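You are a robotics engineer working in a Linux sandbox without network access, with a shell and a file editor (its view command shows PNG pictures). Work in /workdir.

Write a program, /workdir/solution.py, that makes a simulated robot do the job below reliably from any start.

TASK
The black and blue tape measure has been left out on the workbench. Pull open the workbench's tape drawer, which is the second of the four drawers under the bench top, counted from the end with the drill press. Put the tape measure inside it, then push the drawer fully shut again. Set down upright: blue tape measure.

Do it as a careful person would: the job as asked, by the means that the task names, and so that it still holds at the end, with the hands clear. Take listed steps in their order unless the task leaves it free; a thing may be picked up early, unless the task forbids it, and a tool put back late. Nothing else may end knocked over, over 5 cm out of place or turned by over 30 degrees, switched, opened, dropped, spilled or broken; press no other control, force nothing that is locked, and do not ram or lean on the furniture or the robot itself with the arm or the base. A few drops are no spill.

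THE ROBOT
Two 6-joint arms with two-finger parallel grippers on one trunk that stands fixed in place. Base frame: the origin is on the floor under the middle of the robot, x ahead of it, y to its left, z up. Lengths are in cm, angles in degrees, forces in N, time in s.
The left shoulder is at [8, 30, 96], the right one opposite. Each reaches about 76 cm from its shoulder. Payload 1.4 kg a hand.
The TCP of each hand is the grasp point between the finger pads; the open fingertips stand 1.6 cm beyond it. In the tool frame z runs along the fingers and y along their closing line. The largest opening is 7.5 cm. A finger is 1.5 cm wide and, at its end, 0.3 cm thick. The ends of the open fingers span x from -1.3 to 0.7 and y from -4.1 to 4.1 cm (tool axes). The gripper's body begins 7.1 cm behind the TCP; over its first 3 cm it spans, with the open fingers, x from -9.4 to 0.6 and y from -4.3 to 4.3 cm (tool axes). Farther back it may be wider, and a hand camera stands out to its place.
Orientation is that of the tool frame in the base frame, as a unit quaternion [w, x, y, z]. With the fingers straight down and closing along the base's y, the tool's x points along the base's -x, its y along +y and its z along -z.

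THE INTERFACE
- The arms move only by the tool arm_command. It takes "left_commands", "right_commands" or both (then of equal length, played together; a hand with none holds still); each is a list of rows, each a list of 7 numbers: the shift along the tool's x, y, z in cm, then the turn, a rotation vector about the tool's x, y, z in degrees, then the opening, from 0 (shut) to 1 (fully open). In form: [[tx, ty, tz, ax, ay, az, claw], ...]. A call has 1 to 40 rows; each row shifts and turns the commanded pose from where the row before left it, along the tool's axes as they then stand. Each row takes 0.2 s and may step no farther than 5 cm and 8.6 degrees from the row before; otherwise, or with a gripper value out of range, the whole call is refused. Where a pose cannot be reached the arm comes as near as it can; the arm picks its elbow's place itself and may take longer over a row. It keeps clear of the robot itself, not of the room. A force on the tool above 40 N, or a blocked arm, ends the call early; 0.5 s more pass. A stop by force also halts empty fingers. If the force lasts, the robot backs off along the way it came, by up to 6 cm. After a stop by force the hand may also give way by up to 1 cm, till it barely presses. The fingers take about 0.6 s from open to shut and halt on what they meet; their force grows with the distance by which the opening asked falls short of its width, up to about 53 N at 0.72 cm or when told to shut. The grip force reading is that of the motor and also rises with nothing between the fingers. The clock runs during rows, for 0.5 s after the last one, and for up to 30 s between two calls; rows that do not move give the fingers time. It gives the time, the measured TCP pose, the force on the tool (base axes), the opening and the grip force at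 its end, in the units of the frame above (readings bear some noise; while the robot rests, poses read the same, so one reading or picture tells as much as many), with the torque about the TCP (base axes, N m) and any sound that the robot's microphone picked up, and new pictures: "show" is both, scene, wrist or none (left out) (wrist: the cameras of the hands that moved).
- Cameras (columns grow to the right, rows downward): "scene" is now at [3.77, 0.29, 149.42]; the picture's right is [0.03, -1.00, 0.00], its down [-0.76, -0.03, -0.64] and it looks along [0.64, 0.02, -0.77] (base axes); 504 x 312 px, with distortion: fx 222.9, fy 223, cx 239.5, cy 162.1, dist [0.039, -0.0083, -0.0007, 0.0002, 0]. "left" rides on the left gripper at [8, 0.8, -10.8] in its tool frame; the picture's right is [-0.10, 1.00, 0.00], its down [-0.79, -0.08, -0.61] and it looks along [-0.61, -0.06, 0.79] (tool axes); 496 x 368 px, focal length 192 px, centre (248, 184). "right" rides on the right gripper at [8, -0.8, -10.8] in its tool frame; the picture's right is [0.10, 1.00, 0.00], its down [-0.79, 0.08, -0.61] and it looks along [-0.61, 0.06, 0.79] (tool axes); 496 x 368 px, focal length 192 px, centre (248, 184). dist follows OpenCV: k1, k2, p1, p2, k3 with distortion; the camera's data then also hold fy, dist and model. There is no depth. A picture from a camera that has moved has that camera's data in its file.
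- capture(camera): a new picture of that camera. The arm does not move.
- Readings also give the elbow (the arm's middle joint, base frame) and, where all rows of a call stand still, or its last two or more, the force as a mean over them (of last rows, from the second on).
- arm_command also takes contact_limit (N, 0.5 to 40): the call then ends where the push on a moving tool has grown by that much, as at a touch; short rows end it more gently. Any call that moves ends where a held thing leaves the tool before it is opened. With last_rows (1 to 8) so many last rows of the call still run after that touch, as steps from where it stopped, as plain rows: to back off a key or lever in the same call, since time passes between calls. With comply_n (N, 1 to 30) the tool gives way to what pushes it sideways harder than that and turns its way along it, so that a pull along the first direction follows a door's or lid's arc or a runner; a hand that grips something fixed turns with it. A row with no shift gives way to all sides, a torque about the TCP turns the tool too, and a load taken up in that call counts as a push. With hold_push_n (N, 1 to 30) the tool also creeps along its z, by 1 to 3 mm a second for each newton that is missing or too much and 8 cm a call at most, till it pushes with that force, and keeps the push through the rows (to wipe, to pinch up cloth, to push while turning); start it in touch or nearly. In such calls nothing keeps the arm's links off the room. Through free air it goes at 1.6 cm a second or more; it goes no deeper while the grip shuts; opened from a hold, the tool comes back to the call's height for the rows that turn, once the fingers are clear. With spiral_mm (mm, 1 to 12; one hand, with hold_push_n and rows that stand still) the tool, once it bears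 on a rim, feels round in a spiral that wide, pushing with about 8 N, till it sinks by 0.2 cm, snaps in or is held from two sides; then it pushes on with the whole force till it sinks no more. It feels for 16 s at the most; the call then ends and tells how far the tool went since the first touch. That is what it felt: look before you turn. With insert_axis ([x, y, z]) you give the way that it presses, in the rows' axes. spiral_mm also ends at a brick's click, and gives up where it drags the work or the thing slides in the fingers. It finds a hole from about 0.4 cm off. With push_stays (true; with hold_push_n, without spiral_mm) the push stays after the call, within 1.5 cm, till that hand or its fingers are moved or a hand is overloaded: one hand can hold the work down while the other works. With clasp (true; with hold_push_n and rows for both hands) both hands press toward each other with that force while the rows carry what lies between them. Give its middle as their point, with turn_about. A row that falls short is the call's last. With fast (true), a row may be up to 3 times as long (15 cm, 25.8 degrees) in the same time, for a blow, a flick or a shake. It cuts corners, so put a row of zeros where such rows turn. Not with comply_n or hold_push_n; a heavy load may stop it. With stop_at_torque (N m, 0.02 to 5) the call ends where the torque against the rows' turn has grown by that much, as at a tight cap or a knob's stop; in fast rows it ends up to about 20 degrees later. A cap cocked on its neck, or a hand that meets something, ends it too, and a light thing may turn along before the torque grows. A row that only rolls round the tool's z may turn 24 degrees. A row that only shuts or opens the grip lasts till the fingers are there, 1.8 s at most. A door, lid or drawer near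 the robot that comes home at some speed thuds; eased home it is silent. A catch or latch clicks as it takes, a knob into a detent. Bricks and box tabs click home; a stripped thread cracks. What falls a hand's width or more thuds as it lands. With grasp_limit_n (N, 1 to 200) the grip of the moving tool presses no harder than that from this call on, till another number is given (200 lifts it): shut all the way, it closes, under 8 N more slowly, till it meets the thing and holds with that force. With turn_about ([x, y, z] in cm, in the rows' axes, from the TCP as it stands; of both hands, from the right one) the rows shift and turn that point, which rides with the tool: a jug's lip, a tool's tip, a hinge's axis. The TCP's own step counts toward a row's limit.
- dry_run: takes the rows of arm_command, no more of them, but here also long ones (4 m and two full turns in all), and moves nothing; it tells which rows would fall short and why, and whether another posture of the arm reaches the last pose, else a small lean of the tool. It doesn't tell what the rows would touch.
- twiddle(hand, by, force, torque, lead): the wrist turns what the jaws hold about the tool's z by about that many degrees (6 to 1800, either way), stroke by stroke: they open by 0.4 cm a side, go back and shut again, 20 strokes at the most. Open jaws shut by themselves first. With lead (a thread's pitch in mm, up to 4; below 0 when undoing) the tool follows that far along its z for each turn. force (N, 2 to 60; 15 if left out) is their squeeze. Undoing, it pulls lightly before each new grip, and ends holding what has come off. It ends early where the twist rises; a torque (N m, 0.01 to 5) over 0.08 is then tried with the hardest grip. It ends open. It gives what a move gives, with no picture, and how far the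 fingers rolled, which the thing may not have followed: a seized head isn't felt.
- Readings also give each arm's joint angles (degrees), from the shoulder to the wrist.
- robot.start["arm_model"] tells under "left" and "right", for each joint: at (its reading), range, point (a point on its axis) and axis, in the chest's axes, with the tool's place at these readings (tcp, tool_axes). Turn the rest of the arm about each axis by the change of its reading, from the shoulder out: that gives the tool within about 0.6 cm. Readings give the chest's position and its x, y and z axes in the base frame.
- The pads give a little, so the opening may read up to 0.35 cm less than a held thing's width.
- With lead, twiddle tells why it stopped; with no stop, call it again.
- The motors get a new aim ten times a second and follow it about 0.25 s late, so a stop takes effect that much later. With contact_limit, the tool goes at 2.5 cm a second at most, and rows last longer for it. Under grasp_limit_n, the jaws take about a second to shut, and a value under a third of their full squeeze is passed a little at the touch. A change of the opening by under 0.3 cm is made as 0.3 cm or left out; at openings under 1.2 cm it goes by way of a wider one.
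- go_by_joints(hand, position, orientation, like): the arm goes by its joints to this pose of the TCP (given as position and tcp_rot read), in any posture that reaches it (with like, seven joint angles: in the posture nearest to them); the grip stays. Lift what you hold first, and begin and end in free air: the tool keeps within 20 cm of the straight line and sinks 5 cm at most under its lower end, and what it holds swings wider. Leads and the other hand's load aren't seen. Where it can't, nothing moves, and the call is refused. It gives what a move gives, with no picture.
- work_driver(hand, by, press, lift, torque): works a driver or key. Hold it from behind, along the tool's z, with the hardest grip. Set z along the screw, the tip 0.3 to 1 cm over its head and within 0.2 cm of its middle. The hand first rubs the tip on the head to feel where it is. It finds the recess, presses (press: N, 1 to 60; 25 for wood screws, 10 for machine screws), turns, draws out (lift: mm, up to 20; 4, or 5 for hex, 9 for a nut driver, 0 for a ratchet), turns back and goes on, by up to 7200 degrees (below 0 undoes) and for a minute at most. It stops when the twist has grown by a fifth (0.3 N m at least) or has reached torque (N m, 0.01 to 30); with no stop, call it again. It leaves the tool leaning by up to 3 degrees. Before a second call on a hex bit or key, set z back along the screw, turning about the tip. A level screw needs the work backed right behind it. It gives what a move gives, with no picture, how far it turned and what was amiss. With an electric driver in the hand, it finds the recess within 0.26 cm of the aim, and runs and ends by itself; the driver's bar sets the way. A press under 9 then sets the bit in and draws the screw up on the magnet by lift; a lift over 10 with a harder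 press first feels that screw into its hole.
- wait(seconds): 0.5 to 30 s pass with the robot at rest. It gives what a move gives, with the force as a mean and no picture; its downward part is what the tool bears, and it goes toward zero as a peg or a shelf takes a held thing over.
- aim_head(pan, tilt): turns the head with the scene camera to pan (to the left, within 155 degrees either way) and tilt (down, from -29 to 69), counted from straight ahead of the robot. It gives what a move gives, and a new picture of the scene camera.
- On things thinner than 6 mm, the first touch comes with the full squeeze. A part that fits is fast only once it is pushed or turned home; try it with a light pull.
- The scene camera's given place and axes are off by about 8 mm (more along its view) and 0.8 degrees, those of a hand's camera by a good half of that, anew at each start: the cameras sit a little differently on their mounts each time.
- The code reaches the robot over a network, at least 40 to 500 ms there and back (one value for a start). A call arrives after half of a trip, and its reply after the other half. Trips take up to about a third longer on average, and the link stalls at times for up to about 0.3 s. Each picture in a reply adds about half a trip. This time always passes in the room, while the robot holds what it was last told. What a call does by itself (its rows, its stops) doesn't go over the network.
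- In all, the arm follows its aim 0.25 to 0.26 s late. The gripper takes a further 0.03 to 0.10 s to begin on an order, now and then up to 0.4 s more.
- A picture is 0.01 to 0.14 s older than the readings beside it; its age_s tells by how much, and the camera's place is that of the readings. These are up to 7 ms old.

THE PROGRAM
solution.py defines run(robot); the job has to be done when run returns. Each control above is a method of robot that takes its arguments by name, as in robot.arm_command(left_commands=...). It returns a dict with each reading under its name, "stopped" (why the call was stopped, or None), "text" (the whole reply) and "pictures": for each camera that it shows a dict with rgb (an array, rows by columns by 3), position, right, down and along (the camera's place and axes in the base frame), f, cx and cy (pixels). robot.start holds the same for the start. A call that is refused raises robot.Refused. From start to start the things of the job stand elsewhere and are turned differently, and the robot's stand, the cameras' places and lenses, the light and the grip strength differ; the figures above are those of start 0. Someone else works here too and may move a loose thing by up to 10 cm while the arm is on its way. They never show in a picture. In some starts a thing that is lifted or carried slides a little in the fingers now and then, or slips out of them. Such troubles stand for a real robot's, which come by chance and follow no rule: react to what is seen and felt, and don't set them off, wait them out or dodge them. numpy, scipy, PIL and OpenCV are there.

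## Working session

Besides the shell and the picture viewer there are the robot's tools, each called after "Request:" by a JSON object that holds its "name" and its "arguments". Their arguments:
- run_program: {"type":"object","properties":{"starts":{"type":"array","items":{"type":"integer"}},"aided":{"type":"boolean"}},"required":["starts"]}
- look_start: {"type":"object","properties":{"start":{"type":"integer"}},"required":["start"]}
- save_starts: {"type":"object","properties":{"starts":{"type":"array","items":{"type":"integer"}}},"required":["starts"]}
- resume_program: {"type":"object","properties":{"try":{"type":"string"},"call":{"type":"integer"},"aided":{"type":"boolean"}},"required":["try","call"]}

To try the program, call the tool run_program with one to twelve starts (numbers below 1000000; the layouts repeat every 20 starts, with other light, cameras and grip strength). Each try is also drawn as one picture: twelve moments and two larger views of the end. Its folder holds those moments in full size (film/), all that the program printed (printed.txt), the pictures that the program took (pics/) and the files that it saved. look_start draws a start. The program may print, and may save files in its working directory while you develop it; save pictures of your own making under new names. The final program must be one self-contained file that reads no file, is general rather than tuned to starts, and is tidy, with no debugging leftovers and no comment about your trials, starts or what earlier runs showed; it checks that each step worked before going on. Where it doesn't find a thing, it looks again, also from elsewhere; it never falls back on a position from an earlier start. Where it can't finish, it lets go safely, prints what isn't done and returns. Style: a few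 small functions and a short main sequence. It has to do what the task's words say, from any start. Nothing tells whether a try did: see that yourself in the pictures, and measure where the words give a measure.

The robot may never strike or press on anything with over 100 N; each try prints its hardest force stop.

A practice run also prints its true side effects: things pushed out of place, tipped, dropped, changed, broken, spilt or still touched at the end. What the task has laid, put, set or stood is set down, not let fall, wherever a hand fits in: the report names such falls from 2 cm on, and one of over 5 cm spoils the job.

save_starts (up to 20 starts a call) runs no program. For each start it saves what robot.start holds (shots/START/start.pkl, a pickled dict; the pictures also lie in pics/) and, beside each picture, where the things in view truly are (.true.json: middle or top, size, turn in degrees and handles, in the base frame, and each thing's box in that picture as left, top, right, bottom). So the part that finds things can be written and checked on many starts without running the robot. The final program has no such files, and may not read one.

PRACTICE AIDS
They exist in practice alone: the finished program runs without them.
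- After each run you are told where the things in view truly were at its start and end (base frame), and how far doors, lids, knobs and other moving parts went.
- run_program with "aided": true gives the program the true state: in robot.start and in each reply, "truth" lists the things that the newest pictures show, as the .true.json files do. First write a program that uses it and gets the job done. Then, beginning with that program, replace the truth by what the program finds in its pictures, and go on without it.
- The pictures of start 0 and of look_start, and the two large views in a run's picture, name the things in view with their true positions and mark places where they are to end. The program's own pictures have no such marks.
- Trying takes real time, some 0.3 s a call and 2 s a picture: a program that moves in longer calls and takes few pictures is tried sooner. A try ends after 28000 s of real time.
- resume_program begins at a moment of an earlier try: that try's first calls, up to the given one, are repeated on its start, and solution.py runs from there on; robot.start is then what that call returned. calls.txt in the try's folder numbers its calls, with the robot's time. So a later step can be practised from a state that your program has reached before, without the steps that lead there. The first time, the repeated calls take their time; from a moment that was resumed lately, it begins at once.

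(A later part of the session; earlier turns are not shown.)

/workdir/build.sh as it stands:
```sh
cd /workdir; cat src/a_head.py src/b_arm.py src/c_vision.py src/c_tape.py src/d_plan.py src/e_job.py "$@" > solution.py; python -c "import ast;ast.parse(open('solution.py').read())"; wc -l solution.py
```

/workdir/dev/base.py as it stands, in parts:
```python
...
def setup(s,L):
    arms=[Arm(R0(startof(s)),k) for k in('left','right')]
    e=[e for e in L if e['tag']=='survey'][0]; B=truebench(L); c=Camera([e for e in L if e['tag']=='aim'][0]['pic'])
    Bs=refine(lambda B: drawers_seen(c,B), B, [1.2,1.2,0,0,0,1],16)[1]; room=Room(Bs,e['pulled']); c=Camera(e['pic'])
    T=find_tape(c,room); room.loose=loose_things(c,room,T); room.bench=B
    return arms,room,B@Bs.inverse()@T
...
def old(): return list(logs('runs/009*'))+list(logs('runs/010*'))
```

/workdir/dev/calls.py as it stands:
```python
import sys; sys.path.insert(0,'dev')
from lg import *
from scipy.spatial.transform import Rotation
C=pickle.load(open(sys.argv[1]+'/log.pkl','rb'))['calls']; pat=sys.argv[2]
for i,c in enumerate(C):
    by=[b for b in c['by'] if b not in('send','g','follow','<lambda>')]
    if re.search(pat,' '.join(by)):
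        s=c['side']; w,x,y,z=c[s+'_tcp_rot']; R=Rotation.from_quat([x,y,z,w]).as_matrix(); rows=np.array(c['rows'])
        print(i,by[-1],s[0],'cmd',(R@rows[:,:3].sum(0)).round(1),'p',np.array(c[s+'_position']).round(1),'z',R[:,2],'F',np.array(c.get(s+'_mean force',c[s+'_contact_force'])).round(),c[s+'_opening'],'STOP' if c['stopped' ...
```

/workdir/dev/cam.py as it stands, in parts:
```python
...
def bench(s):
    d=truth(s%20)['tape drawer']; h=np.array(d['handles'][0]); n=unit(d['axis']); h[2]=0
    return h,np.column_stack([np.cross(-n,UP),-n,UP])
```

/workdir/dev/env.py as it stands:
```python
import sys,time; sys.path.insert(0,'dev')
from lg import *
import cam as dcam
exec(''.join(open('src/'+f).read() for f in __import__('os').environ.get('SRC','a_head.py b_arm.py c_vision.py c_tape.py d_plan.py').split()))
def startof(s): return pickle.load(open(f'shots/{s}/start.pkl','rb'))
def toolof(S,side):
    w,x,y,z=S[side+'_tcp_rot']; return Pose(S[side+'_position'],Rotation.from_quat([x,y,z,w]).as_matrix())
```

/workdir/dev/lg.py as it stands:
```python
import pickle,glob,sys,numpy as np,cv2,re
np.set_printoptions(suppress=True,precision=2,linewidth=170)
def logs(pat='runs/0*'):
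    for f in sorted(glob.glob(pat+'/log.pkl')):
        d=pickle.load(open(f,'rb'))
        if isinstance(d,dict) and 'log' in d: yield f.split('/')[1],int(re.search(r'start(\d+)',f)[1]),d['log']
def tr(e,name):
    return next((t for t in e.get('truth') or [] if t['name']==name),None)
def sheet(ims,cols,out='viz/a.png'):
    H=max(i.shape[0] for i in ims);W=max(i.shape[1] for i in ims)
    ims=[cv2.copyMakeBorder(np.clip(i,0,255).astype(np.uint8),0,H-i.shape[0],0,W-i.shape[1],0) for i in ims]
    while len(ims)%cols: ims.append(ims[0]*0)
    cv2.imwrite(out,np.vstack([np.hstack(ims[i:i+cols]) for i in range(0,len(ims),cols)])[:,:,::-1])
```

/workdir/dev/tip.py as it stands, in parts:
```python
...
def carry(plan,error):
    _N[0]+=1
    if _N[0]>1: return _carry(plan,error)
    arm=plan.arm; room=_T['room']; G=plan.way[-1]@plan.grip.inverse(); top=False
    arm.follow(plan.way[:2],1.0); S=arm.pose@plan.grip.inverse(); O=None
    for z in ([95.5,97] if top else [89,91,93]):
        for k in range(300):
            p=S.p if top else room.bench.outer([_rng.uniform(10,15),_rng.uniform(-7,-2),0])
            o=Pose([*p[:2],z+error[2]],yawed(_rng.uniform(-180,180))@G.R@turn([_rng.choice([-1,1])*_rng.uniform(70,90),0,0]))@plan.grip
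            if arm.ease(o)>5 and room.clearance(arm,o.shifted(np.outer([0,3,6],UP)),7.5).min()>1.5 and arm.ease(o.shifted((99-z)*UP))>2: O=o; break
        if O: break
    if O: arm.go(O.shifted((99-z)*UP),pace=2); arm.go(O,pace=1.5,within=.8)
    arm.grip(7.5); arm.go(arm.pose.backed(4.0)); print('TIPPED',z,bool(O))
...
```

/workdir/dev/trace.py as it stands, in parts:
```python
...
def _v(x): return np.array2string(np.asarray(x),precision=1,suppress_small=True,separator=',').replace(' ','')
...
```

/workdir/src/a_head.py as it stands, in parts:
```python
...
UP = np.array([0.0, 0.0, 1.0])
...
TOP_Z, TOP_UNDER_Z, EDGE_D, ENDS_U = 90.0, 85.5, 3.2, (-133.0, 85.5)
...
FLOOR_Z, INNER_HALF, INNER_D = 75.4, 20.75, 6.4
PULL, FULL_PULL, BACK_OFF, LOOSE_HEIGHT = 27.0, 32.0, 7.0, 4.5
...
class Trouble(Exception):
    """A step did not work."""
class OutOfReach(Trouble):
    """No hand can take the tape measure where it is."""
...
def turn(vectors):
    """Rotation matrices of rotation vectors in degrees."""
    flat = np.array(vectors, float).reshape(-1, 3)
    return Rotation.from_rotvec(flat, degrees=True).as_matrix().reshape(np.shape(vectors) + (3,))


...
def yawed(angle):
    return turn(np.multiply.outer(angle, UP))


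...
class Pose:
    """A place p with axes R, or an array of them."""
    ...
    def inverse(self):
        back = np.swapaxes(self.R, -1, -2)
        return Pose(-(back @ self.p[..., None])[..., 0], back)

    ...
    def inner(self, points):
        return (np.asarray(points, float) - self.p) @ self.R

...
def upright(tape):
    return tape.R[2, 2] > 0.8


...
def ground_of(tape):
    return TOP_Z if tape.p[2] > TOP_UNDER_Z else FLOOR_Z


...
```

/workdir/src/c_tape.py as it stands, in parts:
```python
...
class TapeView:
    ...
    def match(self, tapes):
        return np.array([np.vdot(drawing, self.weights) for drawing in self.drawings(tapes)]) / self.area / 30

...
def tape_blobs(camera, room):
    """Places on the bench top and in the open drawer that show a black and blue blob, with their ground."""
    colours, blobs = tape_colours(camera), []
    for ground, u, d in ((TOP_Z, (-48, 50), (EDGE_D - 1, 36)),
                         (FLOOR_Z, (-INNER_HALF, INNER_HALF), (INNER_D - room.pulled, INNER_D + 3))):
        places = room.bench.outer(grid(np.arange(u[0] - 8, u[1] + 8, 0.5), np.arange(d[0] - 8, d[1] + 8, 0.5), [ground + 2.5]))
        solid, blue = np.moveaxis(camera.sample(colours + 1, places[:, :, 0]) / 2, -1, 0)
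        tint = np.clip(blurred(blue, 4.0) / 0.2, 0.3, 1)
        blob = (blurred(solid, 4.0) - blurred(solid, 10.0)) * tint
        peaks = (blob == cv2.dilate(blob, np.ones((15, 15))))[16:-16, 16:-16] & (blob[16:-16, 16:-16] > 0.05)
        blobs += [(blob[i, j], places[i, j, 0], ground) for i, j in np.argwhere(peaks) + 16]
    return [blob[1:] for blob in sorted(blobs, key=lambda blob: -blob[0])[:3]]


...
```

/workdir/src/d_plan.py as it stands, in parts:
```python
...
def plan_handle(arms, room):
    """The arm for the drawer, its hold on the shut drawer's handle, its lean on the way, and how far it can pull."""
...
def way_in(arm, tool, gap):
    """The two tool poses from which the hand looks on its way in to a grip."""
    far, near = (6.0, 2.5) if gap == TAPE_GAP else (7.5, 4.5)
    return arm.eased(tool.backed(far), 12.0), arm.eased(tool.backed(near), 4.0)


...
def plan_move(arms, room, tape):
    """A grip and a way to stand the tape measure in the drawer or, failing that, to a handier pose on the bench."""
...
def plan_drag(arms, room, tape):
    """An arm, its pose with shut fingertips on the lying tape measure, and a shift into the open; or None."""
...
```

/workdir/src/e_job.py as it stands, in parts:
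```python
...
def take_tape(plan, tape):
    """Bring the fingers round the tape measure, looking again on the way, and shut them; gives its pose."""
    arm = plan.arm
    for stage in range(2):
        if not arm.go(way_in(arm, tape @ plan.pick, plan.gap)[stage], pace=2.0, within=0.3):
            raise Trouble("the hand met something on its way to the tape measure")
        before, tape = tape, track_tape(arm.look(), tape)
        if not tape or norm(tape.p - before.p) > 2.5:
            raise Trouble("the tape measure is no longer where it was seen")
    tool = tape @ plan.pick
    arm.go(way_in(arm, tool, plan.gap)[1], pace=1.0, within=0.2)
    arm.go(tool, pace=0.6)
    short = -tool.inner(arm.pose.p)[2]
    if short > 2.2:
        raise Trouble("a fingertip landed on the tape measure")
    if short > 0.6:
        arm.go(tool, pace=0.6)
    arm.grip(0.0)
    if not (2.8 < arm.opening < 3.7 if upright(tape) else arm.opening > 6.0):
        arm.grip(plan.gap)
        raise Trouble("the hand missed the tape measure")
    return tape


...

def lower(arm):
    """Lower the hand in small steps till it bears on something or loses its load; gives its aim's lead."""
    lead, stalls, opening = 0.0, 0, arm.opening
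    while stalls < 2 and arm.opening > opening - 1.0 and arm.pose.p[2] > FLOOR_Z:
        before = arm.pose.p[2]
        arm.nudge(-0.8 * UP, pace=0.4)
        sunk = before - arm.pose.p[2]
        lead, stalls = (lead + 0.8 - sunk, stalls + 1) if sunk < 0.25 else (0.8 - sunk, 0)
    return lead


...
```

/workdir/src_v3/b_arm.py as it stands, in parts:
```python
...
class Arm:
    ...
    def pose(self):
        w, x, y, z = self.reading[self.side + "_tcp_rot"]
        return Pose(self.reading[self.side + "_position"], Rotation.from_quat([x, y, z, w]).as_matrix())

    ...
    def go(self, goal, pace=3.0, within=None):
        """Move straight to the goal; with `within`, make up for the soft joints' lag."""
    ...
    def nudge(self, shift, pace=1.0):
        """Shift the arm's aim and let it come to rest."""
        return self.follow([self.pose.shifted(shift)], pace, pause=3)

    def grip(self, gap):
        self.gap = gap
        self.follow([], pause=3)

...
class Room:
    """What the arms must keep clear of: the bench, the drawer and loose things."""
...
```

```bash
cd /workdir; cat > dev/t43.py <<'E'
exec(open('dev/base.py').read())
from multiprocessing import Pool
A={s:L for n,s,L in old()}
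def one(s):
    rng=np.random.default_rng(s); arms,room,T0=setup(s,A[s]); res=[]
    h=plan_handle(arms,Room(room.bench)); dl=room.pulled-min(h.pull,PULL); room.pulled-=dl; room.loose=[room.loose[0],(cKDTree(room.loose[1][0].data+[0,dl]),room.loose[1][1])]
    for k in range(12):
        r2=np.random.default_rng(100*s+k)
        for _ in range(50):
            u,d=r2.uniform(5,17),r2.uniform(-13,4)
            if min(t.query([u,d])[0] for t,_ in room.loose)>3.8: break
        top=k>=9
        if top: d=r2.uniform(7,14)
        T=room.bench@Pose([u,d,(TOP_Z if top else FLOOR_Z)+1.6],yawed(r2.uniform(0,360))@turn([r2.choice([-90,90]),0,0])); w=''
        for a in arms: a.reserve=.8
        for it in range(7):
            try:
                plan=plan_move(arms,room,T); T=plan.way[-1]@plan.grip.inverse(); w+='u' if upright(T) else 'l'
                if upright(T) and T.p[2]<85: w+='+'; break
            except OutOfReach:
                p=ground_of(T)==FLOOR_Z and plan_drag(arms,room,T)
                if p: T=Pose(T.p+p[2],yawed(r2.uniform(-20,20))@T.R); w+='d'
                elif arms[0].reserve:
                    w+='r'
                    for a in arms: a.reserve=0
                else: break
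        res.append(w+('' if w.endswith('+') else '-(%.0f,%.0f)'%(u,d)))
    return s,*res
for r in Pool(2).map(one,[s for s in map(int,sys.argv[1:]) if s in A]): print(*r)
E
time python dev/t43.py 0 3 15 18 13 7 10 12
```

```text
0 luu+ dluu+ uu+ luu+ luu+ dluu+ luu+ dluu+ dluu+ luu+ uu+ luu+
3 luu+ uu+ uu+ luu+ duu+ dluu+ duu+ duu+ luu+ uu+ uu+ uu+
15 luu+ dluu+ luu+ dluu+ uu+ luu+ dluu+ luu+ uu+ r-(7,12) uu+ uu+
18 luu+ uu+ luu+ luu+ uu+ luu+ luu+ luu+ uu+ luu+ luu+ luu+
13 luu+ duu+ dr-(11,-1) luu+ duu+ duu+ dr-(12,-1) dluu+ uu+ luu+ uu+ r-(14,9)
7 uu+ dluu+ duu+ dluu+ luu+ luu+ luu+ uu+ dluu+ luu+ luu+ uu+
12 luu+ luu+ luu+ uu+ luu+ luu+ duu+ luu+ dluu+ uu+ luu+ luu+
real	1m28.383s
user	2m44.144s
sys	0m2.356s
```

```bash
cd /workdir; python - <<'E'
s=open('src/c_tape.py').read()
s=s.replace("((TOP_Z, (-48, 50), (EDGE_D - 1, 36)),","((TOP_Z, (-48, 41), (EDGE_D - 1, 36)),")
open('src/c_tape.py','w').write(s)
s=open('src/e_job.py').read()
old=s[s.index("    tool = tape @ plan.pick\n    arm.go(way_in"):s.index("    if short > 0.6:")]
new='''    for aside in (0.0, 0.3, -0.3, 0.6, -0.6):
        tool = tape @ plan.pick @ Pose([0, aside, 0], np.eye(3))
        arm.go(way_in(arm, tool, plan.gap)[1], pace=1.0, within=0.2)
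        arm.go(tool, pace=0.6)
        short = -tool.inner(arm.pose.p)[2]
        if short < 2.2:
            break
    else:
        raise OutOfReach("the fingers do not get round the tape measure")
'''
s=s.replace(old,new)
s=s.replace('raise Trouble("the hand met something on its way to the tape measure")','raise OutOfReach("the hand met something on its way to the tape measure")')
old='''    lower(arm)
    arm.nudge(shift)
    arm.nudge(4.0 * UP)
'''
new='''    lower(arm)
    goal = arm.pose.p + shift
    for _ in range(2):
        arm.nudge((goal - arm.pose.p) * [1, 1, 0] - 0.5 * UP)
    arm.nudge(5.0 * UP)
'''
assert old in s
s=s.replace(old,new)
open('src/e_job.py','w').write(s)
# harness: drop the tape where the hand is, mid-drawer
E
sed -i 's/_rng.uniform(10,15),_rng.uniform(-7,-2),0/_rng.uniform(10,14),_rng.uniform(-8,-3),0/' dev/tip.py
cat > dev/tip2.py <<'E'

_sd=set_down
def set_down(arm,gap):
    if arm.gap==0: _sd(arm,gap)
_dt=drag_tape
def drag_tape(room,tape,arm,touch,shift):
    print('DRAG',arm.side,'tilt%.0f'%np.degrees(np.arccos(-touch.R[2,2])),'shift b',_v(shift@room.bench.R)); _dt(room,tape,arm,touch,shift)
E
cat > dev/brief.py <<'E'
import sys,glob,re
for f in sorted(glob.glob(sys.argv[1]+'*/printed.txt')):
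    print(f.split('/')[1]); print('   '+' | '.join(l.strip()[:70] for l in open(f) if not re.match(r'[FT] |down|  true|DRAWER',l)))
E
sh build.sh dev/trace.py dev/tip.py dev/tip2.py
```

```text
1347 solution.py
```

Request:
{"name": "run_program", "arguments": {"starts": [18,15,3,10,12,13], "aided": true}}

```text
start 18: the program ran to its end; ended at 269 s after 135 calls; force stops 0; side effects: none; picture: runs/029_start18/film.png
truly, at the start (base frame, cm): tape drawer middle [71.9, -30.5, 77.7], slid to 0.0 (shut 0.0, open 33.0); tape measure middle [51.5, -31.8, 93.3], turned -48.0 degrees; pine block middle [41.4, -44.2, 91.9], turned -135.0 degrees; pine block middle [46.3, -49.1, 91.9], turned -135.0 degrees; pine block middle [51.3, -54.1, 91.9], turned -135.0 degrees; rag drawer middle [38.3, -64.1, 77.7], slid to 0.0 (shut 0.0, open 33.0)
truly, at the end (base frame, cm): tape drawer middle [53.3, -12.0, 77.7], slid to 26.25 (shut 0.0, open 33.0); tape measure middle [39.7, -18.7, 78.7], turned 44.0 degrees; tape drawer compartment top [55.5, -14.1, 75.4], turned -135.0 degrees; pine block middle [41.4, -44.2, 91.9], turned -135.0 degrees; pine block middle [46.3, -49.1, 91.9], turned -135.0 degrees; chuck guard middle [36.1, -68.6, 117.5], turned to 100.0 degrees (shut 0.0, open 100.0); pine block middle [51.3, -54.1, 91.9], turned -135.0 degrees; rag drawer middle [38.3, -64.1, 77.7], slid to 0.0 (shut 0.0, open 33.0); drill chuck middle [39.2, -80.3, 116.1], turned to 0.0 degrees (shut 0.0, open 360.0); drill quill middle [39.2, -80.3, 120.9], slid to -0.0 (shut 0.0, open 5.5)
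truly, parts that move: tape drawer slides from 0 (shut) to 330 (open) mm: 0 at the start, 0 to 262.5 on the way, 262.5 at the end; rag drawer slides from 0 (shut) to 330 (open) mm: 0 at the start, 0 to 0 on the way, 0 at the end; chuck guard turns from 0 (shut) to 100 (open) degrees: 100 at the start, 100 to 100 on the way, 100 at the end; drill switch turns from 0 (shut) to 50 (open) degrees: -0 at the start, -0 to -0 on the way, -0 at the end; drill chuck turns from 0 (shut) to 360 (open) degrees: 0 at the start, 0 to 0 on the way, 0 at the end; drill quill slides from 0 (shut) to 55 (open) mm: -0 at the start, -0 to -0 on the way, -0 at the end; ultrasonic bath timer knob turns from 0 (shut) to 270 (open) degrees: 0 at the start, 0 to 0 on the way, 0 at the end; ultrasonic bath power button slides from 0 (shut) to 2 (open) mm: -0 at the start, -0 to -0 on the way, -0 at the end
DRAWER 27.0
S [50.6,-32.3,93.3] +z y-53 b[15.3,9.1,93.3]
  true [51.5, -31.8, 93.3] -48.0 1
P right 15.4 tilt16 goal [40.5,-17.2,78.8] +z y-16 b[12.,-8.8,78.8]
F 1.73 [51.7,-31.6,94.6] +z y-48
T 1.99 [0.,0.2,-0.1]
T 2.02 [-0.2,-0.2,-0.2]
grip 3.16
TIPPED 89 True
S [51.2,-23.2,77.] +y y90 b[8.5,2.9,77.]
  true [52.1, -22.9, 77.0] 87.0 90
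F 2.09 [52.6,-21.9,77.4] +y y85
the tape measure cannot be reached; looking again
S [51.2,-23.2,77.] +y y90 b[8.5,2.9,77.]
  true [52.1, -22.9, 77.0] 87.0 90
F 2.09 [52.7,-21.9,77.4] +y y84
DRAG right tilt30 shift b [1.5,-10.9,0.]
F 1.99 [52.4,-21.8,77.2] +y y87
S [42.5,-17.,77.] -y y-162 b[10.4,-7.5,77.]
  true [43.8, -16.4, 77.0] 106.0 90
F 1.94 [44.,-15.2,77.6] +y y104
P right 11.9 tilt12 goal [55.2,-28.,93.3] +z y44 b[9.,9.2,93.3]
F 1.85 [44.,-15.4,77.3] +y y106
T 1.60 [-0.2,-0.2,0.1]
T 1.63 [-0.1,-0.1,-0.2]
grip 7.14
down [55.3,-27.7,94.4]
S [55.2,-28.4,93.3] +z y46 b[9.3,9.5,93.3]
  true [56.1, -28.3, 93.3] 43.0 1
P right 15.1 tilt24 goal [39.1,-18.6,78.8] +z y44 b[14.,-8.8,78.8]
F 1.89 [56.1,-27.9,94.5] +z y44
T 1.69 [-0.,-0.5,-0.]
T 1.50 [-0.1,0.,-0.4]
grip 3.20
down [39.9,-18.4,80.5]
S [39.,-18.8,78.8] +z y46 b[14.2,-8.7,78.8]
  true [39.7, -18.7, 78.7] 44.0 1
DRAWER 0.0
Done: the tape measure stands in the shut drawer.

start 15: the program ran to its end; ended at 600 s after 322 calls; force stops 0; side effects: none; picture: runs/029_start15/film.png
truly, at the start (base frame, cm): tape drawer middle [75.4, -19.9, 77.7], slid to 0.0 (shut 0.0, open 33.0); tape measure middle [58.7, -19.1, 93.3], turned -45.0 degrees; pine block middle [44.9, -33.6, 91.9], turned -135.0 degrees; pine block middle [49.9, -38.5, 91.9], turned -135.0 degrees; pine block middle [54.8, -43.5, 91.9], turned -135.0 degrees; rag drawer middle [41.8, -53.5, 77.7], slid to 0.0 (shut 0.0, open 33.0)
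truly, at the end (base frame, cm): tape drawer middle [56.8, -1.3, 77.7], slid to 26.36 (shut 0.0, open 33.0); tape measure middle [46.3, -7.7, 78.7], turned -13.0 degrees; tape drawer compartment top [59.0, -3.5, 75.4], turned -135.0 degrees; chuck guard middle [39.6, -58.0, 117.5], turned to 100.0 degrees (shut 0.0, open 100.0); pine block middle [46.7, -36.3, 91.9], turned -146.0 degrees; pine block middle [50.2, -38.9, 91.9], turned -140.0 degrees; drill chuck middle [42.8, -69.7, 116.1], turned to 0.0 degrees (shut 0.0, open 360.0); pine block middle [54.8, -43.5, 91.9], turned -135.0 degrees; drill quill middle [42.8, -69.7, 120.9], slid to -0.0 (shut 0.0, open 5.5); rag drawer middle [41.8, -53.5, 77.7], slid to 0.0 (shut 0.0, open 33.0)
truly, parts that move: tape drawer slides from 0 (shut) to 330 (open) mm: 0 at the start, 0 to 263.6 on the way, 263.6 at the end; rag drawer slides from 0 (shut) to 330 (open) mm: 0 at the start, 0 to 0 on the way, 0 at the end; chuck guard turns from 0 (shut) to 100 (open) degrees: 100 at the start, 100 to 100 on the way, 100 at the end; drill chuck turns from 0 (shut) to 360 (open) degrees: 0 at the start, 0 to 0 on the way, 0 at the end; drill switch turns from 0 (shut) to 50 (open) degrees: -0 at the start, -0 to -0 on the way, -0 at the end; drill quill slides from 0 (shut) to 55 (open) mm: -0 at the start, -0 to -0 on the way, -0 at the end; drill speed dial turns from 0 (shut) to 120 (open) degrees: -0 at the start, -0 to -0 on the way, -0 at the end; drill feed handle turns from 0 (shut) to 100 (open) degrees: -0 at the start, -0 to -0 on the way, -0 at the end
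1,0.4,-0.2]
T 1.90 [-0.1,-0.3,-0.3]
the fingers do not get round the tape measure; looking again
S [46.3,-24.7,91.6] +y y107 b[24.,5.6,91.6]
  true [46.5, -24.8, 91.6] 105.0 90
F 1.98 [47.2,-24.5,92.4] +y y106
S [46.3,-24.7,91.6] +y y106 b[24.,5.6,91.6]
  true [46.5, -24.8, 91.6] 105.0 90
F 2.03 [47.4,-24.5,92.3] +y y105
P right 15.8 tilt28 goal [57.3,-23.,91.6] +y y-150 b[15.,12.2,91.6]
F 2.00 [47.6,-24.7,92.3] +y y101
T 1.91 [-0.1,0.3,-0.2]
T 1.84 [-0.2,-0.2,-0.2]
the fingers do not get round the tape measure; looking again
S [45.7,-25.8,91.6] +y y111 b[25.2,5.9,91.6]
  true [45.9, -25.8, 91.6] 109.0 90
F 1.99 [46.7,-25.5,92.5] +y y109
S [45.7,-25.7,91.6] +y y111 b[25.1,5.9,91.6]
  true [45.9, -25.8, 91.6] 109.0 90
F 2.00 [46.8,-25.5,92.4] +y y109
P right 15.8 tilt32 goal [55.2,-25.1,91.6] +y y-120 b[18.,12.2,91.6]
F 2.05 [46.9,-25.6,92.5] +y y106
T 1.89 [-0.1,0.3,-0.3]
T 1.86 [-0.1,-0.1,-0.1]
the fingers do not get round the tape measure; looking again
S [44.4,-26.8,91.6] +y y99 b[26.8,5.7,91.6]
  true [44.6, -26.8, 91.6] 100.0 90
F 1.90 [45.,-26.6,92.7] +y y102
S [44.3,-26.8,91.6] +y y100 b[26.8,5.7,91.6]
  true [44.6, -26.8, 91.6] 100.0 90
F 1.95 [45.2,-26.6,92.6] +y y102
P right 15.8 tilt32 goal [55.2,-25.1,91.6] +y y-135 b[18.,12.2,91.6]
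F 2.03 [45.6,-26.7,92.5] +y y98
T 1.92 [-0.,0.3,-0.3]
T 1.89 [-0.2,-0.2,-0.2]
the fingers do not get round the tape measure; looking again
S [44.,-27.8,91.6] +y y105 b[27.8,6.1,91.6]
  true [44.2, -27.9, 91.6] 105.0 90
F 1.88 [44.7,-27.7,92.7] +y y104
S [44.,-27.8,91.6] +y y104 b[27.8,6.1,91.6]
  true [44.2, -27.9, 91.6] 105.0 90
F 1.91 [44.7,-27.7,92.7] +y y104
P right 15.7 tilt32 goal [55.2,-25.1,91.6] +y y-135 b[18.,12.2,91.6]
F 2.06 [45.2,-27.8,92.4] +y y102
T 1.89 [-0.2,0.4,-0.1]
T 1.84 [-0.1,-0.1,-0.2]
grip 6.69
down [56.2,-25.1,92.7]
S [57.7,-22.7,91.6] +y y-121 b[14.5,12.4,91.6]
  true [58.0, -22.7, 91.6] -126.0 90
F 1.99 [59.1,-22.4,92.1] +y y-127
P right 15.8 tilt56 goal [57.3,-23.,93.3] +z y30 b[15.,12.2,93.3]
F 2.05 [59.1,-22.8,92.1] +y y-125
T 1.87 [-1.,0.2,0.9]
T 1.92 [-0.3,0.1,-0.1]
grip 7.14
down [56.,-22.9,94.5]
S [57.2,-24.4,93.3] +z y34 b[16.1,13.1,93.3]
  true [57.2, -24.7, 93.3] 32.0 1
P right 15.2 tilt28 goal [45.5,-7.1,78.8] +z y-15 b[12.,-7.3,78.8]
F 1.56 [57.3,-24.4,94.4] +z y42
T 1.52 [0.1,-0.3,0.]
T 1.64 [-0.1,0.3,-0.3]
grip 3.15
down [46.4,-6.7,81.3]
S [46.3,-7.7,78.8] +z y-21 b[11.9,-6.4,78.8]
  true [46.3, -7.7, 78.7] -13.0 1
DRAWER 0.0
Done: the tape measure stands in the shut drawer.

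start 3: the program ran to its end; ended at 88 s after 49 calls; force stops 0; side effects: tape measure tipped; tape measure was dropped, not set down; tape measure was let fall 15 cm into its place; picture: runs/029_start3/film.png
truly, at the start (base frame, cm): tape drawer middle [68.4, -27.0, 77.7], slid to 0.0 (shut 0.0, open 33.0); tape measure middle [52.7, -26.5, 93.3], turned 176.0 degrees; pine block middle [37.8, -40.7, 91.9], turned -135.0 degrees; pine block middle [42.8, -45.6, 91.9], turned -135.0 degrees; pine block middle [47.7, -50.6, 91.9], turned -135.0 degrees; rag drawer middle [34.8, -60.6, 77.7], slid to 0.0 (shut 0.0, open 33.0)
truly, at the end (base frame, cm): tape drawer middle [49.2, -7.8, 77.7], slid to 27.13 (shut 0.0, open 33.0); tape measure middle [31.1, -13.1, 78.8], turned -32.0 degrees; tape drawer compartment top [51.4, -10.0, 75.4], turned -135.0 degrees; pine block middle [37.8, -40.7, 91.9], turned -135.0 degrees; pine block middle [42.8, -45.6, 91.9], turned -135.0 degrees; pine block middle [47.7, -50.6, 91.9], turned -135.0 degrees; drill switch middle [31.2, -72.3, 128.4], turned to -0.0 degrees (shut 0.0, open 50.0); drill quill middle [35.7, -76.7, 120.9], slid to -0.0 (shut 0.0, open 5.5); rag drawer middle [34.8, -60.6, 77.7], slid to 0.0 (shut 0.0, open 33.0); drill speed dial middle [44.6, -76.3, 129.0], turned to -0.0 degrees (shut 0.0, open 120.0)
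truly, parts that move: tape drawer slides from 0 (shut) to 330 (open) mm: 0 at the start, 0 to 271.3 on the way, 271.3 at the end; rag drawer slides from 0 (shut) to 330 (open) mm: 0 at the start, 0 to 0 on the way, 0 at the end; chuck guard turns from 0 (shut) to 100 (open) degrees: 100 at the start, 100 to 100 on the way, 100 at the end; drill chuck turns from 0 (shut) to 360 (open) degrees: 0 at the start, 0 to 0 on the way, 0 at the end; drill quill slides from 0 (shut) to 55 (open) mm: -0 at the start, -0 to -0 on the way, -0 at the end; drill speed dial turns from 0 (shut) to 120 (open) degrees: -0 at the start, -0 to -0 on the way, -0 at the end; drill switch turns from 0 (shut) to 50 (open) degrees: -0 at the start, -0 to -0 on the way, -0 at the end; ultrasonic bath timer knob turns from 0 (shut) to 270 (open) degrees: 0 at the start, 0 to 0 on the way, 0 at the end
DRAWER 27.0
S [52.2,-26.,93.3] +z y179 b[11.,10.6,93.3]
  true [52.7, -26.5, 93.3] 176.0 1
P right 15.9 tilt24 goal [38.7,-13.7,78.8] +z y165 b[12.,-7.7,78.8]
F 1.90 [51.7,-26.8,92.6] +z y170
T 1.86 [0.2,-0.,0.2]
T 1.91 [0.2,0.1,-0.]
grip 3.18
right arm stopped: stopped in row 11 (right hand): the held thing left the tool; the commanded pose is now the measured one
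TIPPED 89 True
S [31.3,-12.9,78.8] +z y-42 b[16.7,-13.5,78.8]
  true [31.1, -13.1, 78.8] -32.0 101
DRAWER 0.0
Done: the tape measure stands in the shut drawer.

start 10: the program ran to its end; ended at 93 s after 50 calls; force stops 0; side effects: tape measure tipped; insulating tape was pushed out of place; tape measure was dropped, not set down; tape measure was let fall 7 cm into its place; picture: runs/029_start10/film.png
truly, at the start (base frame, cm): tape drawer middle [71.9, -23.5, 77.7], slid to 0.0 (shut 0.0, open 33.0); tape measure middle [52.7, -25.5, 93.3], turned -71.0 degrees; pine block middle [41.4, -37.1, 91.9], turned -135.0 degrees; pine block middle [46.3, -42.1, 91.9], turned -135.0 degrees; pine block middle [51.3, -47.0, 91.9], turned -135.0 degrees; rag drawer middle [38.3, -57.0, 77.7], slid to 0.0 (shut 0.0, open 33.0)
truly, at the end (base frame, cm): tape drawer middle [53.5, -5.1, 77.7], slid to 25.94 (shut 0.0, open 33.0); tape measure middle [46.9, -0.4, 78.8], turned -75.0 degrees; tape drawer compartment top [55.7, -7.3, 75.4], turned -135.0 degrees; pine block middle [41.4, -37.1, 91.9], turned -135.0 degrees; pine block middle [46.3, -42.1, 91.9], turned -135.0 degrees; pine block middle [51.3, -47.0, 91.9], turned -135.0 degrees; rag drawer middle [38.3, -57.0, 77.7], slid to 0.0 (shut 0.0, open 33.0); drill quill middle [39.2, -73.2, 120.9], slid to -0.0 (shut 0.0, open 5.5); drill speed dial middle [48.1, -72.8, 129.0], turned to 0.0 degrees (shut 0.0, open 120.0)
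truly, parts that move: tape drawer slides from 0 (shut) to 330 (open) mm: 0 at the start, 0 to 259.6 on the way, 259.4 at the end; rag drawer slides from 0 (shut) to 330 (open) mm: 0 at the start, 0 to 0 on the way, 0 at the end; chuck guard turns from 0 (shut) to 100 (open) degrees: 100 at the start, 100 to 100 on the way, 100 at the end; drill chuck turns from 0 (shut) to 360 (open) degrees: 0 at the start, 0 to 0 on the way, 0 at the end; drill switch turns from 0 (shut) to 50 (open) degrees: -0 at the start, -0 to -0 on the way, -0 at the end; drill quill slides from 0 (shut) to 55 (open) mm: -0 at the start, -0 to -0 on the way, -0 at the end; drill speed dial turns from 0 (shut) to 120 (open) degrees: 0 at the start, 0 to 0 on the way, 0 at the end; ultrasonic bath timer knob turns from 0 (shut) to 270 (open) degrees: 0 at the start, 0 to 0 on the way, 0 at the end
DRAWER 27.0
S [52.3,-26.6,93.3] +z y-75 b[15.3,10.6,93.3]
  true [52.7, -25.5, 93.3] -71.0 1
P right 14.3 tilt21 goal [40.9,-10.6,78.8] +z y-15 b[12.,-8.7,78.8]
F 2.06 [52.9,-24.8,94.6] +z y-70
T 2.00 [0.,-0.,0.2]
T 2.10 [-0.,-0.2,-0.4]
grip 3.16
TIPPED 89 True
S [46.5,-0.3,78.8] +z y106 b[0.8,-12.,78.8]
  true [46.9, -0.4, 78.8] -75.0 101
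DRAWER 0.0
Done: the tape measure stands in the shut drawer.

start 12: the program ran to its end; ended at 89 s after 49 calls; force stops 0; side effects: tape measure was dropped, not set down; tape measure was let fall 8 cm into its place; picture: runs/029_start12/film.png
truly, at the start (base frame, cm): tape drawer middle [75.4, -19.9, 77.7], slid to 0.0 (shut 0.0, open 33.0); tape measure middle [52.7, -28.2, 93.3], turned 142.0 degrees; pine block middle [44.9, -33.6, 91.9], turned -135.0 degrees; pine block middle [49.9, -38.5, 91.9], turned -135.0 degrees; pine block middle [54.8, -43.5, 91.9], turned -135.0 degrees; rag drawer middle [41.8, -53.5, 77.7], slid to 0.0 (shut 0.0, open 33.0)
truly, at the end (base frame, cm): tape drawer middle [57.2, -1.7, 77.7], slid to 25.83 (shut 0.0, open 33.0); tape measure middle [45.6, -14.2, 78.7], turned -149.0 degrees; tape drawer compartment top [59.3, -3.8, 75.4], turned -135.0 degrees; chuck guard middle [39.6, -58.0, 117.5], turned to 100.0 degrees (shut 0.0, open 100.0); pine block middle [44.9, -33.6, 91.9], turned -135.0 degrees; pine block middle [49.9, -38.5, 91.9], turned -135.0 degrees; pine block middle [54.8, -43.5, 91.9], turned -135.0 degrees; rag drawer middle [41.8, -53.5, 77.7], slid to 0.0 (shut 0.0, open 33.0)
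truly, parts that move: tape drawer slides from 0 (shut) to 330 (open) mm: 0 at the start, 0 to 258.3 on the way, 258.3 at the end; rag drawer slides from 0 (shut) to 330 (open) mm: 0 at the start, 0 to 0 on the way, 0 at the end; chuck guard turns from 0 (shut) to 100 (open) degrees: 100 at the start, 100 to 100 on the way, 100 at the end; drill switch turns from 0 (shut) to 50 (open) degrees: -0 at the start, -0 to -0 on the way, -0 at the end; drill speed dial turns from 0 (shut) to 120 (open) degrees: 0 at the start, 0 to 0 on the way, 0 at the end; drill feed handle turns from 0 (shut) to 100 (open) degrees: -0 at the start, -0 to -0 on the way, -0 at the end; ultrasonic bath timer knob turns from 0 (shut) to 270 (open) degrees: 0 at the start, 0 to 0 on the way, 0 at the end; ultrasonic bath power button slides from 0 (shut) to 2 (open) mm: -0 at the start, -0 to -0 on the way, -0 at the end
DRAWER 27.0
S [51.8,-28.6,93.3] +z y136 b[22.1,12.2,93.3]
  true [52.7, -28.2, 93.3] 142.0 1
P right 11.0 tilt20 goal [44.5,-6.7,78.8] +z y164 b[12.,-8.6,78.8]
F 1.90 [53.3,-28.5,92.1] +z y142
T 1.98 [-0.7,0.4,1.3]
T 1.94 [-0.,-0.,-0.1]
grip 3.17
TIPPED 89 True
S [44.7,-14.5,78.8] +z y-147 b[17.3,-2.9,78.8]
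  true [45.6, -14.2, 78.7] -149.0 1
DRAWER 0.0
Done: the tape measure stands in the shut drawer.

start 13: the program ran to its end; ended at 304 s after 114 calls; force stops 0; side effects: tape measure tipped; tape measure was dropped, not set down; tape measure was let fall 12 cm into its place; picture: runs/029_start13/film.png
truly, at the start (base frame, cm): tape drawer middle [73.0, 29.5, 77.7], slid to 0.0 (shut 0.0, open 33.0); tape measure middle [69.0, 12.6, 93.3], turned 124.0 degrees; sanding block middle [41.7, 46.7, 91.5], turned -135.0 degrees; wrench drawer middle [39.4, 63.1, 77.7], slid to 0.0 (shut 0.0, open 33.0)
truly, at the end (base frame, cm): tape drawer middle [54.3, 10.8, 77.7], slid to 26.37 (shut 0.0, open 33.0); tape measure middle [59.6, -8.9, 77.0], turned 167.0 degrees; tape drawer compartment top [56.5, 13.0, 75.4], turned -45.0 degrees; sanding block middle [41.7, 46.7, 91.5], turned -135.0 degrees; rechargeable battery middle [23.7, 61.9, 90.7], turned -135.0 degrees; rechargeable battery middle [19.4, 66.1, 90.7], turned -135.0 degrees; wrench drawer middle [39.4, 63.1, 77.7], slid to 0.0 (shut 0.0, open 33.0); battery charger middle [30.4, 79.9, 93.2], turned -45.0 degrees
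truly, parts that move: tape drawer slides from 0 (shut) to 330 (open) mm: 0 at the start, 0 to 263.8 on the way, 263.7 at the end; wrench drawer slides from 0 (shut) to 330 (open) mm: 0 at the start, 0 to 0 on the way, 0 at the end; charger switch turns from 0 (shut) to 50 (open) degrees: -0 at the start, -0 to -0 on the way, -0 at the end; ultrasonic bath timer knob turns from 0 (shut) to 270 (open) degrees: 0 at the start, 0 to 0 on the way, 0 at the end
DRAWER 27.0
S [69.3,12.1,93.3] +z y121 b[9.8,8.1,93.3]
  true [69.0, 12.6, 93.3] 124.0 1
P left 8.6 tilt61 goal [60.1,-2.8,78.8] +z y104 b[14.,-9.,78.8]
F 1.89 [68.4,13.,92.8] +z y121
T 1.53 [0.1,0.2,0.2]
T 1.55 [0.,-0.4,-0.]
grip 3.20
TIPPED 89 True
S [59.6,-10.2,77.] -y y-72 b[18.9,-14.4,77.]
  true [59.6, -8.9, 77.0] 167.0 90
F 0.80 [48.2,-6.3,87.2] -y y-48
the hand does not see the tape measure where it was; looking again
S [59.6,-10.2,77.] -y y-73 b[18.9,-14.4,77.]
  true [59.6, -8.9, 77.0] 167.0 90
F 0.71 [47.4,-5.8,86.8] -y y-96
the hand does not see the tape measure where it was; looking again
S [59.7,-10.2,77.] -y y-73 b[18.9,-14.4,77.]
  true [59.6, -8.9, 77.0] 167.0 90
F 0.46 [47.7,-5.3,86.4] +z y11
the hand does not see the tape measure where it was; looking again
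S [59.7,-10.2,77.] -y y-73 b[18.9,-14.5,77.]
  true [59.6, -8.9, 77.0] 167.0 90
F 0.66 [43.8,-4.2,87.8] +z y4
the hand does not see the tape measure where it was; looking again
S [59.4,-9.9,77.] -y y18 b[18.5,-14.4,77.]
  true [59.6, -8.9, 77.0] 167.0 90
F 0.78 [49.,-8.3,89.5] +y y113
the hand does not see the tape measure where it was; looking again
S [59.6,-10.2,77.] -y y-72 b[18.9,-14.5,77.]
  true [59.6, -8.9, 77.0] 167.0 90
F 0.66 [43.7,-3.9,88.] +z y7
the hand does not see the tape measure where it was; looking again
S [59.6,-10.2,77.] -y y-75 b[18.9,-14.5,77.]
  true [59.6, -8.9, 77.0] 167.0 90
F 0.96 [47.1,-5.7,87.4] -y y-48
the tape measure cannot be reached; looking again
S [59.7,-10.2,77.] -y y-74 b[18.9,-14.4,77.]
  true [59.6, -8.9, 77.0] 167.0 90
F 0.78 [47.8,-5.9,86.6] -y y-76
the hand does not see the tape measure where it was; looking again
S [59.6,-10.2,77.] -y y-71 b[18.9,-14.5,77.]
  true [59.6, -8.9, 77.0] 167.0 90
F 0.83 [47.8,-6.,86.7] -y y-62
the hand does not see the tape measure where it was; looking again
S [59.6,-10.3,77.] -y y-70 b[18.9,-14.5,77.]
  true [59.6, -8.9, 77.0] 167.0 90
F 0.76 [47.8,-6.1,87.] -y y-57
the hand does not see the tape measure where it was; looking again
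S [59.6,-10.2,77.] -y y-73 b[18.9,-14.5,77.]
  true [59.6, -8.9, 77.0] 167.0 90
F 0.41 [47.9,-5.5,86.5] +z y11
the hand does not see the tape measure where it was; looking again
S [59.6,-10.2,77.] -y y-73 b[18.9,-14.5,77.]
  true [59.6, -8.9, 77.0] 167.0 90
DRAWER 0.0
Not done: stand the tape measure upright.
```

```bash
cd /workdir; python dev/brief.py runs/029_start15; python dev/calls.py runs/029_start15 take_tape | sed -n '10,62p' | cut -c1-150
```

```text
029_start15
   S [58.8,-19.1,93.3] +z y-43 b[11.1,10.6,93.3] | P right 13.5 tilt40 goal [48.3,-7.1,78.8] +z y-15 b[10.,-5.3,78.8] | grip 3.15 | TIPPED 89 True | S [47.5,-23.9,91.6] +y y104 b[22.6,5.9,91.6] | P right 15.4 tilt32 goal [57.3,-23.,91.6] +y y-150 b[15.,12.2,91.6] | the fingers do not get round the tape measure; looking again | S [46.3,-24.7,91.6] +y y107 b[24.,5.6,91.6] | S [46.3,-24.7,91.6] +y y106 b[24.,5.6,91.6] | P right 15.8 tilt28 goal [57.3,-23.,91.6] +y y-150 b[15.,12.2,91.6] | the fingers do not get round the tape measure; looking again | S [45.7,-25.8,91.6] +y y111 b[25.2,5.9,91.6] | S [45.7,-25.7,91.6] +y y111 b[25.1,5.9,91.6] | P right 15.8 tilt32 goal [55.2,-25.1,91.6] +y y-120 b[18.,12.2,91.6] | the fingers do not get round the tape measure; looking again | S [44.4,-26.8,91.6] +y y99 b[26.8,5.7,91.6] | S [44.3,-26.8,91.6] +y y100 b[26.8,5.7,91.6] | P right 15.8 tilt32 goal [55.2,-25.1,91.6] +y y-135 b[18.,12.2,91.6] | the fingers do not get round the tape measure; looking again | S [44.,-27.8,91.6] +y y105 b[27.8,6.1,91.6] | S [44.,-27.8,91.6] +y y104 b[27.8,6.1,91.6] | P right 15.7 tilt32 goal [55.2,-25.1,91.6] +y y-135 b[18.,12.2,91.6] | grip 6.69 | S [57.7,-22.7,91.6] +y y-121 b[14.5,12.4,91.6] | P right 15.8 tilt56 goal [57.3,-23.,93.3] +z y30 b[15.,12.2,93.3] | grip 7.14 | S [57.2,-24.4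,93.3] +z y34 b[16.1,13.1,93.3] | P right 15.2 tilt28 goal [45.5,-7.1,78.8] +z y-15 b[12.,-7.3,78.8] | grip 3.15 | S [46.3,-7.7,78.8] +z y-21 b[11.9,-6.4,78.8] | Done: the tape measure stands in the shut drawer.
39 go r cmd [ 0.1 -0.   0.2] p [ 48.  -21.4  96.1] z [ 0.2  -0.51 -0.84] F [4. 3. 2.] 7.49  
40 go r cmd [-0.2  0.   0.3] p [ 47.8 -21.5  96.1] z [ 0.19 -0.51 -0.84] F [ 1.  1. -0.] 7.49  
41 go r cmd [0.  0.1 0.3] p [ 47.8 -21.4  96.3] z [ 0.19 -0.51 -0.84] F [ 3.  1. -0.] 7.49  
42 go r cmd [ 0.7 -2.3 -3.7] p [ 48.3 -23.   95.1] z [ 0.18 -0.5  -0.85] F [-5.  1.  5.] 7.49  
43 go r cmd [-0.1  1.7  1.2] p [ 48.2 -22.6  95.2] z [ 0.17 -0.54 -0.83] F [-5. -4. -1.] 7.49  
44 go r cmd [-0.1  1.3  1.3] p [ 48.1 -21.   95.3] z [ 0.18 -0.51 -0.84] F [-7. -3. -4.] 7.49  
45 go r cmd [-0.  -0.3  1.1] p [ 48.3 -21.   96.1] z [ 0.2  -0.5  -0.84] F [5. 2. 0.] 7.49  
46 go r cmd [-0.2 -0.4  0.3] p [ 48.1 -21.2  96.5] z [ 0.2  -0.5  -0.84] F [ 5.  4. -0.] 7.49  
47 go r cmd [ 0.7 -2.5 -3.8] p [ 48.5 -23.2  95.1] z [ 0.18 -0.51 -0.84] F [-0.  4.  8.] 7.49  
48 go r cmd [-1.   1.8  1.2] p [ 48.  -22.6  95.3] z [ 0.18 -0.53 -0.83] F [-6. -4. -1.] 7.49  
49 go r cmd [-0.5  1.1  1.2] p [ 47.3 -21.3  95.2] z [ 0.17 -0.51 -0.84] F [-2. -1. -2.] 7.49  
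50 go r cmd [ 0.2 -0.2  1.1] p [ 47.4 -21.2  96.2] z [ 0.19 -0.5  -0.84] F [7. 4. 2.] 7.49  
51 go r cmd [ 0.1 -0.3  0.2] p [ 47.4 -21.5  96.2] z [ 0.19 -0.51 -0.84] F [ 2.  3. -1.] 7.49  
52 go r cmd [ 0.8 -2.3 -3.6] p [ 48.1 -23.4  95.2] z [ 0.19 -0.51 -0.84] F [-2.  2.  5.] 7.49  
53 go r cmd [0.3 2.2 1.2] p [ 48.3 -22.5  95.1] z [ 0.16 -0.54 -0.83] F [-9. -6. -2.] 7.49  
54 go r cmd [0.  1.2 1.3] p [ 48.4 -21.3  95.3] z [ 0.18 -0.52 -0.84] F [-1. -2. -2.] 7.49  
55 go r cmd [-0.1 -0.   1.1] p [ 48.6 -21.   96.4] z [ 0.21 -0.5  -0.84] F [5. 2. 1.] 7.49  
56 go r cmd [-0.2 -0.3 -0. ] p [ 48.5 -21.1  96.6] z [ 0.21 -0.5  -0.84] F [ 3.  0. -0.] 7.49  
57 go r cmd [ 0.6 -2.5 -4. ] p [ 48.8 -22.7  95.2] z [ 0.19 -0.5  -0.84] F [1. 5. 8.] 7.49  
58 go r cmd [-1.6  1.2  1.1] p [ 48.5 -22.4  95.4] z [ 0.2  -0.53 -0.82] F [7. 2. 6.] 7.45  
59 go r cmd [-1.3  0.9  1.1] p [ 46.5 -21.6  95.2] z [ 0.16 -0.52 -0.84] F [2. 1. 0.] 7.49  
60 go r cmd [0.7 0.1 1.2] p [ 46.8 -21.5  95.8] z [ 0.17 -0.51 -0.84] F [-2. -0. -3.] 7.49  
61 go r cmd [ 0.3 -0.1  0.6] p [ 47.2 -21.4  96.6] z [ 0.2  -0.5  -0.84] F [3. 1. 1.] 7.49  
62 go r cmd [ 0.8 -2.5 -4. ] p [ 47.8 -23.   95.2] z [ 0.19 -0.5  -0.84] F [-4.  2.  7.] 7.49  
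72 go r cmd [ 3.9  0.9 -1.6] p [ 47.  -21.1  99.4] z [ 0.27 -0.45 -0.85] F [ 0.  0. -0.] 7.49  
73 go r cmd [-0.4 -1.3 -2.7] p [ 46.9 -22.2  96.9] z [ 0.18 -0.47 -0.86] F [-7. -2. -3.] 7.49  
74 go r cmd [-0.2 -0.3 -0.4] p [ 46.8 -22.4  96.3] z [ 0.17 -0.46 -0.87] F [4. 2. 2.] 7.49  
75 go r cmd [-0.1 -0.1  0.2] p [ 46.8 -22.6  95.7] z [ 0.17 -0.46 -0.87] F [5. 3. 1.] 7.49  
76 go r cmd [-0.1  0.   0.8] p [ 46.7 -22.5  96.7] z [ 0.19 -0.45 -0.87] F [6. 3. 2.] 7.49  
77 go r cmd [-0.  -0.1 -0.2] p [ 46.5 -22.6  96.6] z [ 0.18 -0.46 -0.87] F [-3. -1. -2.] 7.49  
78 go r cmd [ 0.8 -2.  -4. ] p [ 47.1 -24.   95.1] z [ 0.16 -0.45 -0.88] F [-2.  2.  9.] 7.49  
79 go r cmd [-0.   1.6  1.3] p [ 47.1 -23.6  95.2] z [ 0.16 -0.48 -0.86] F [-6. -2.  1.] 7.49  
80 go r cmd [-0.1  1.1  1.3] p [ 47.1 -22.4  95.5] z [ 0.17 -0.46 -0.87] F [-8. -5. -3.] 7.49  
81 go r cmd [-0.1 -0.1  1. ] p [ 47.1 -22.2  95.7] z [ 0.18 -0.45 -0.87] F [6. 2. 1.] 7.49  
82 go r cmd [-0.1 -0.3  0.8] p [ 47.  -22.4  96.6] z [ 0.19 -0.45 -0.87] F [4. 1. 1.] 7.49  
83 go r cmd [ 0.6 -2.2 -4.1] p [ 47.4 -23.8  95.2] z [ 0.17 -0.45 -0.88] F [1. 3. 9.] 7.49  
84 go r cmd [-1.   1.2  1.3] p [ 47.3 -23.5  95.3] z [ 0.17 -0.47 -0.86] F [ 3. -0.  6.] 7.49  
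85 go r cmd [-0.9  0.9  1.1] p [ 46.4 -22.7  95.3] z [ 0.16 -0.47 -0.87] F [ 0. -2.  1.] 7.49  
86 go r cmd [0.  0.1 1.1] p [ 45.9 -22.6  96.2] z [ 0.17 -0.45 -0.87] F [-3. -1. -2.] 7.49  
87 go r cmd [0.5 0.  0.2] p [ 46.2 -22.5  96.8] z [ 0.19 -0.45 -0.87] F [-3. -2. -2.] 7.49  
88 go r cmd [ 0.7 -2.2 -4.2] p [ 46.8 -23.8  95.1] z [ 0.17 -0.45 -0.88] F [-2.  3.  9.] 7.49  
89 go r cmd [0.5 1.4 1.4] p [ 46.9 -23.5  95.1] z [ 0.14 -0.47 -0.87] F [-5. -4.  2.] 7.49  
90 go r cmd [0.3 1.1 1.4] p [ 47.4 -22.6  95.4] z [ 0.17 -0.47 -0.87] F [-3. -1. -1.] 7.49  
91 go r cmd [-0.2  0.2  1.1] p [ 47.7 -22.3  95.7] z [ 0.18 -0.46 -0.87] F [ 3.  0. -1.] 7.49  
92 go r cmd [-0.4 -0.1  0.8] p [ 47.5 -22.3  96.6] z [ 0.19 -0.45 -0.87] F [7. 3. 1.] 7.49  
93 go r cmd [ 0.4 -2.2 -4.1] p [ 47.7 -23.4  95.2] z [ 0.18 -0.45 -0.88] F [-7. -1.  4.] 7.49  
94 go r cmd [-1.6  0.8  1.2] p [ 47.2 -23.4  95.5] z [ 0.19 -0.46 -0.87] F [7. 1. 6.] 7.49  
95 go r cmd [-1.   0.7  1. ] p [ 45.5 -22.9  95.2] z [ 0.14 -0.47 -0.87] F [6. 1. 1.] 7.49  
96 go r cmd [0.6 0.2 1.3] p [ 45.6 -22.8  96.1] z [ 0.17 -0.46 -0.87] F [ 3.  2. -2.] 7.49  
97 go r cmd [0.5 0.1 0.4] p [ 46.2 -22.6  96.7] z [ 0.19 -0.46 -0.87] F [-5. -2. -3.] 7.49  
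98 go r cmd [ 0.6 -2.1 -4.2] p [ 46.7 -23.6  95.2] z [ 0.18 -0.45 -0.88] F [-4.  2.  8.] 7.49  
106 go r cmd [ 3.8  0.9 -1.6] p [ 45.7 -21.5  99.2] z [ 0.32 -0.5  -0.81] F [-5. -4. -3.] 7.49  
107 go r cmd [ 0.1 -1.6 -2.5] p [ 46.1 -23.1  97. ] z [ 0.24 -0.52 -0.82] F [-1.  0. -1.] 7.49  
```

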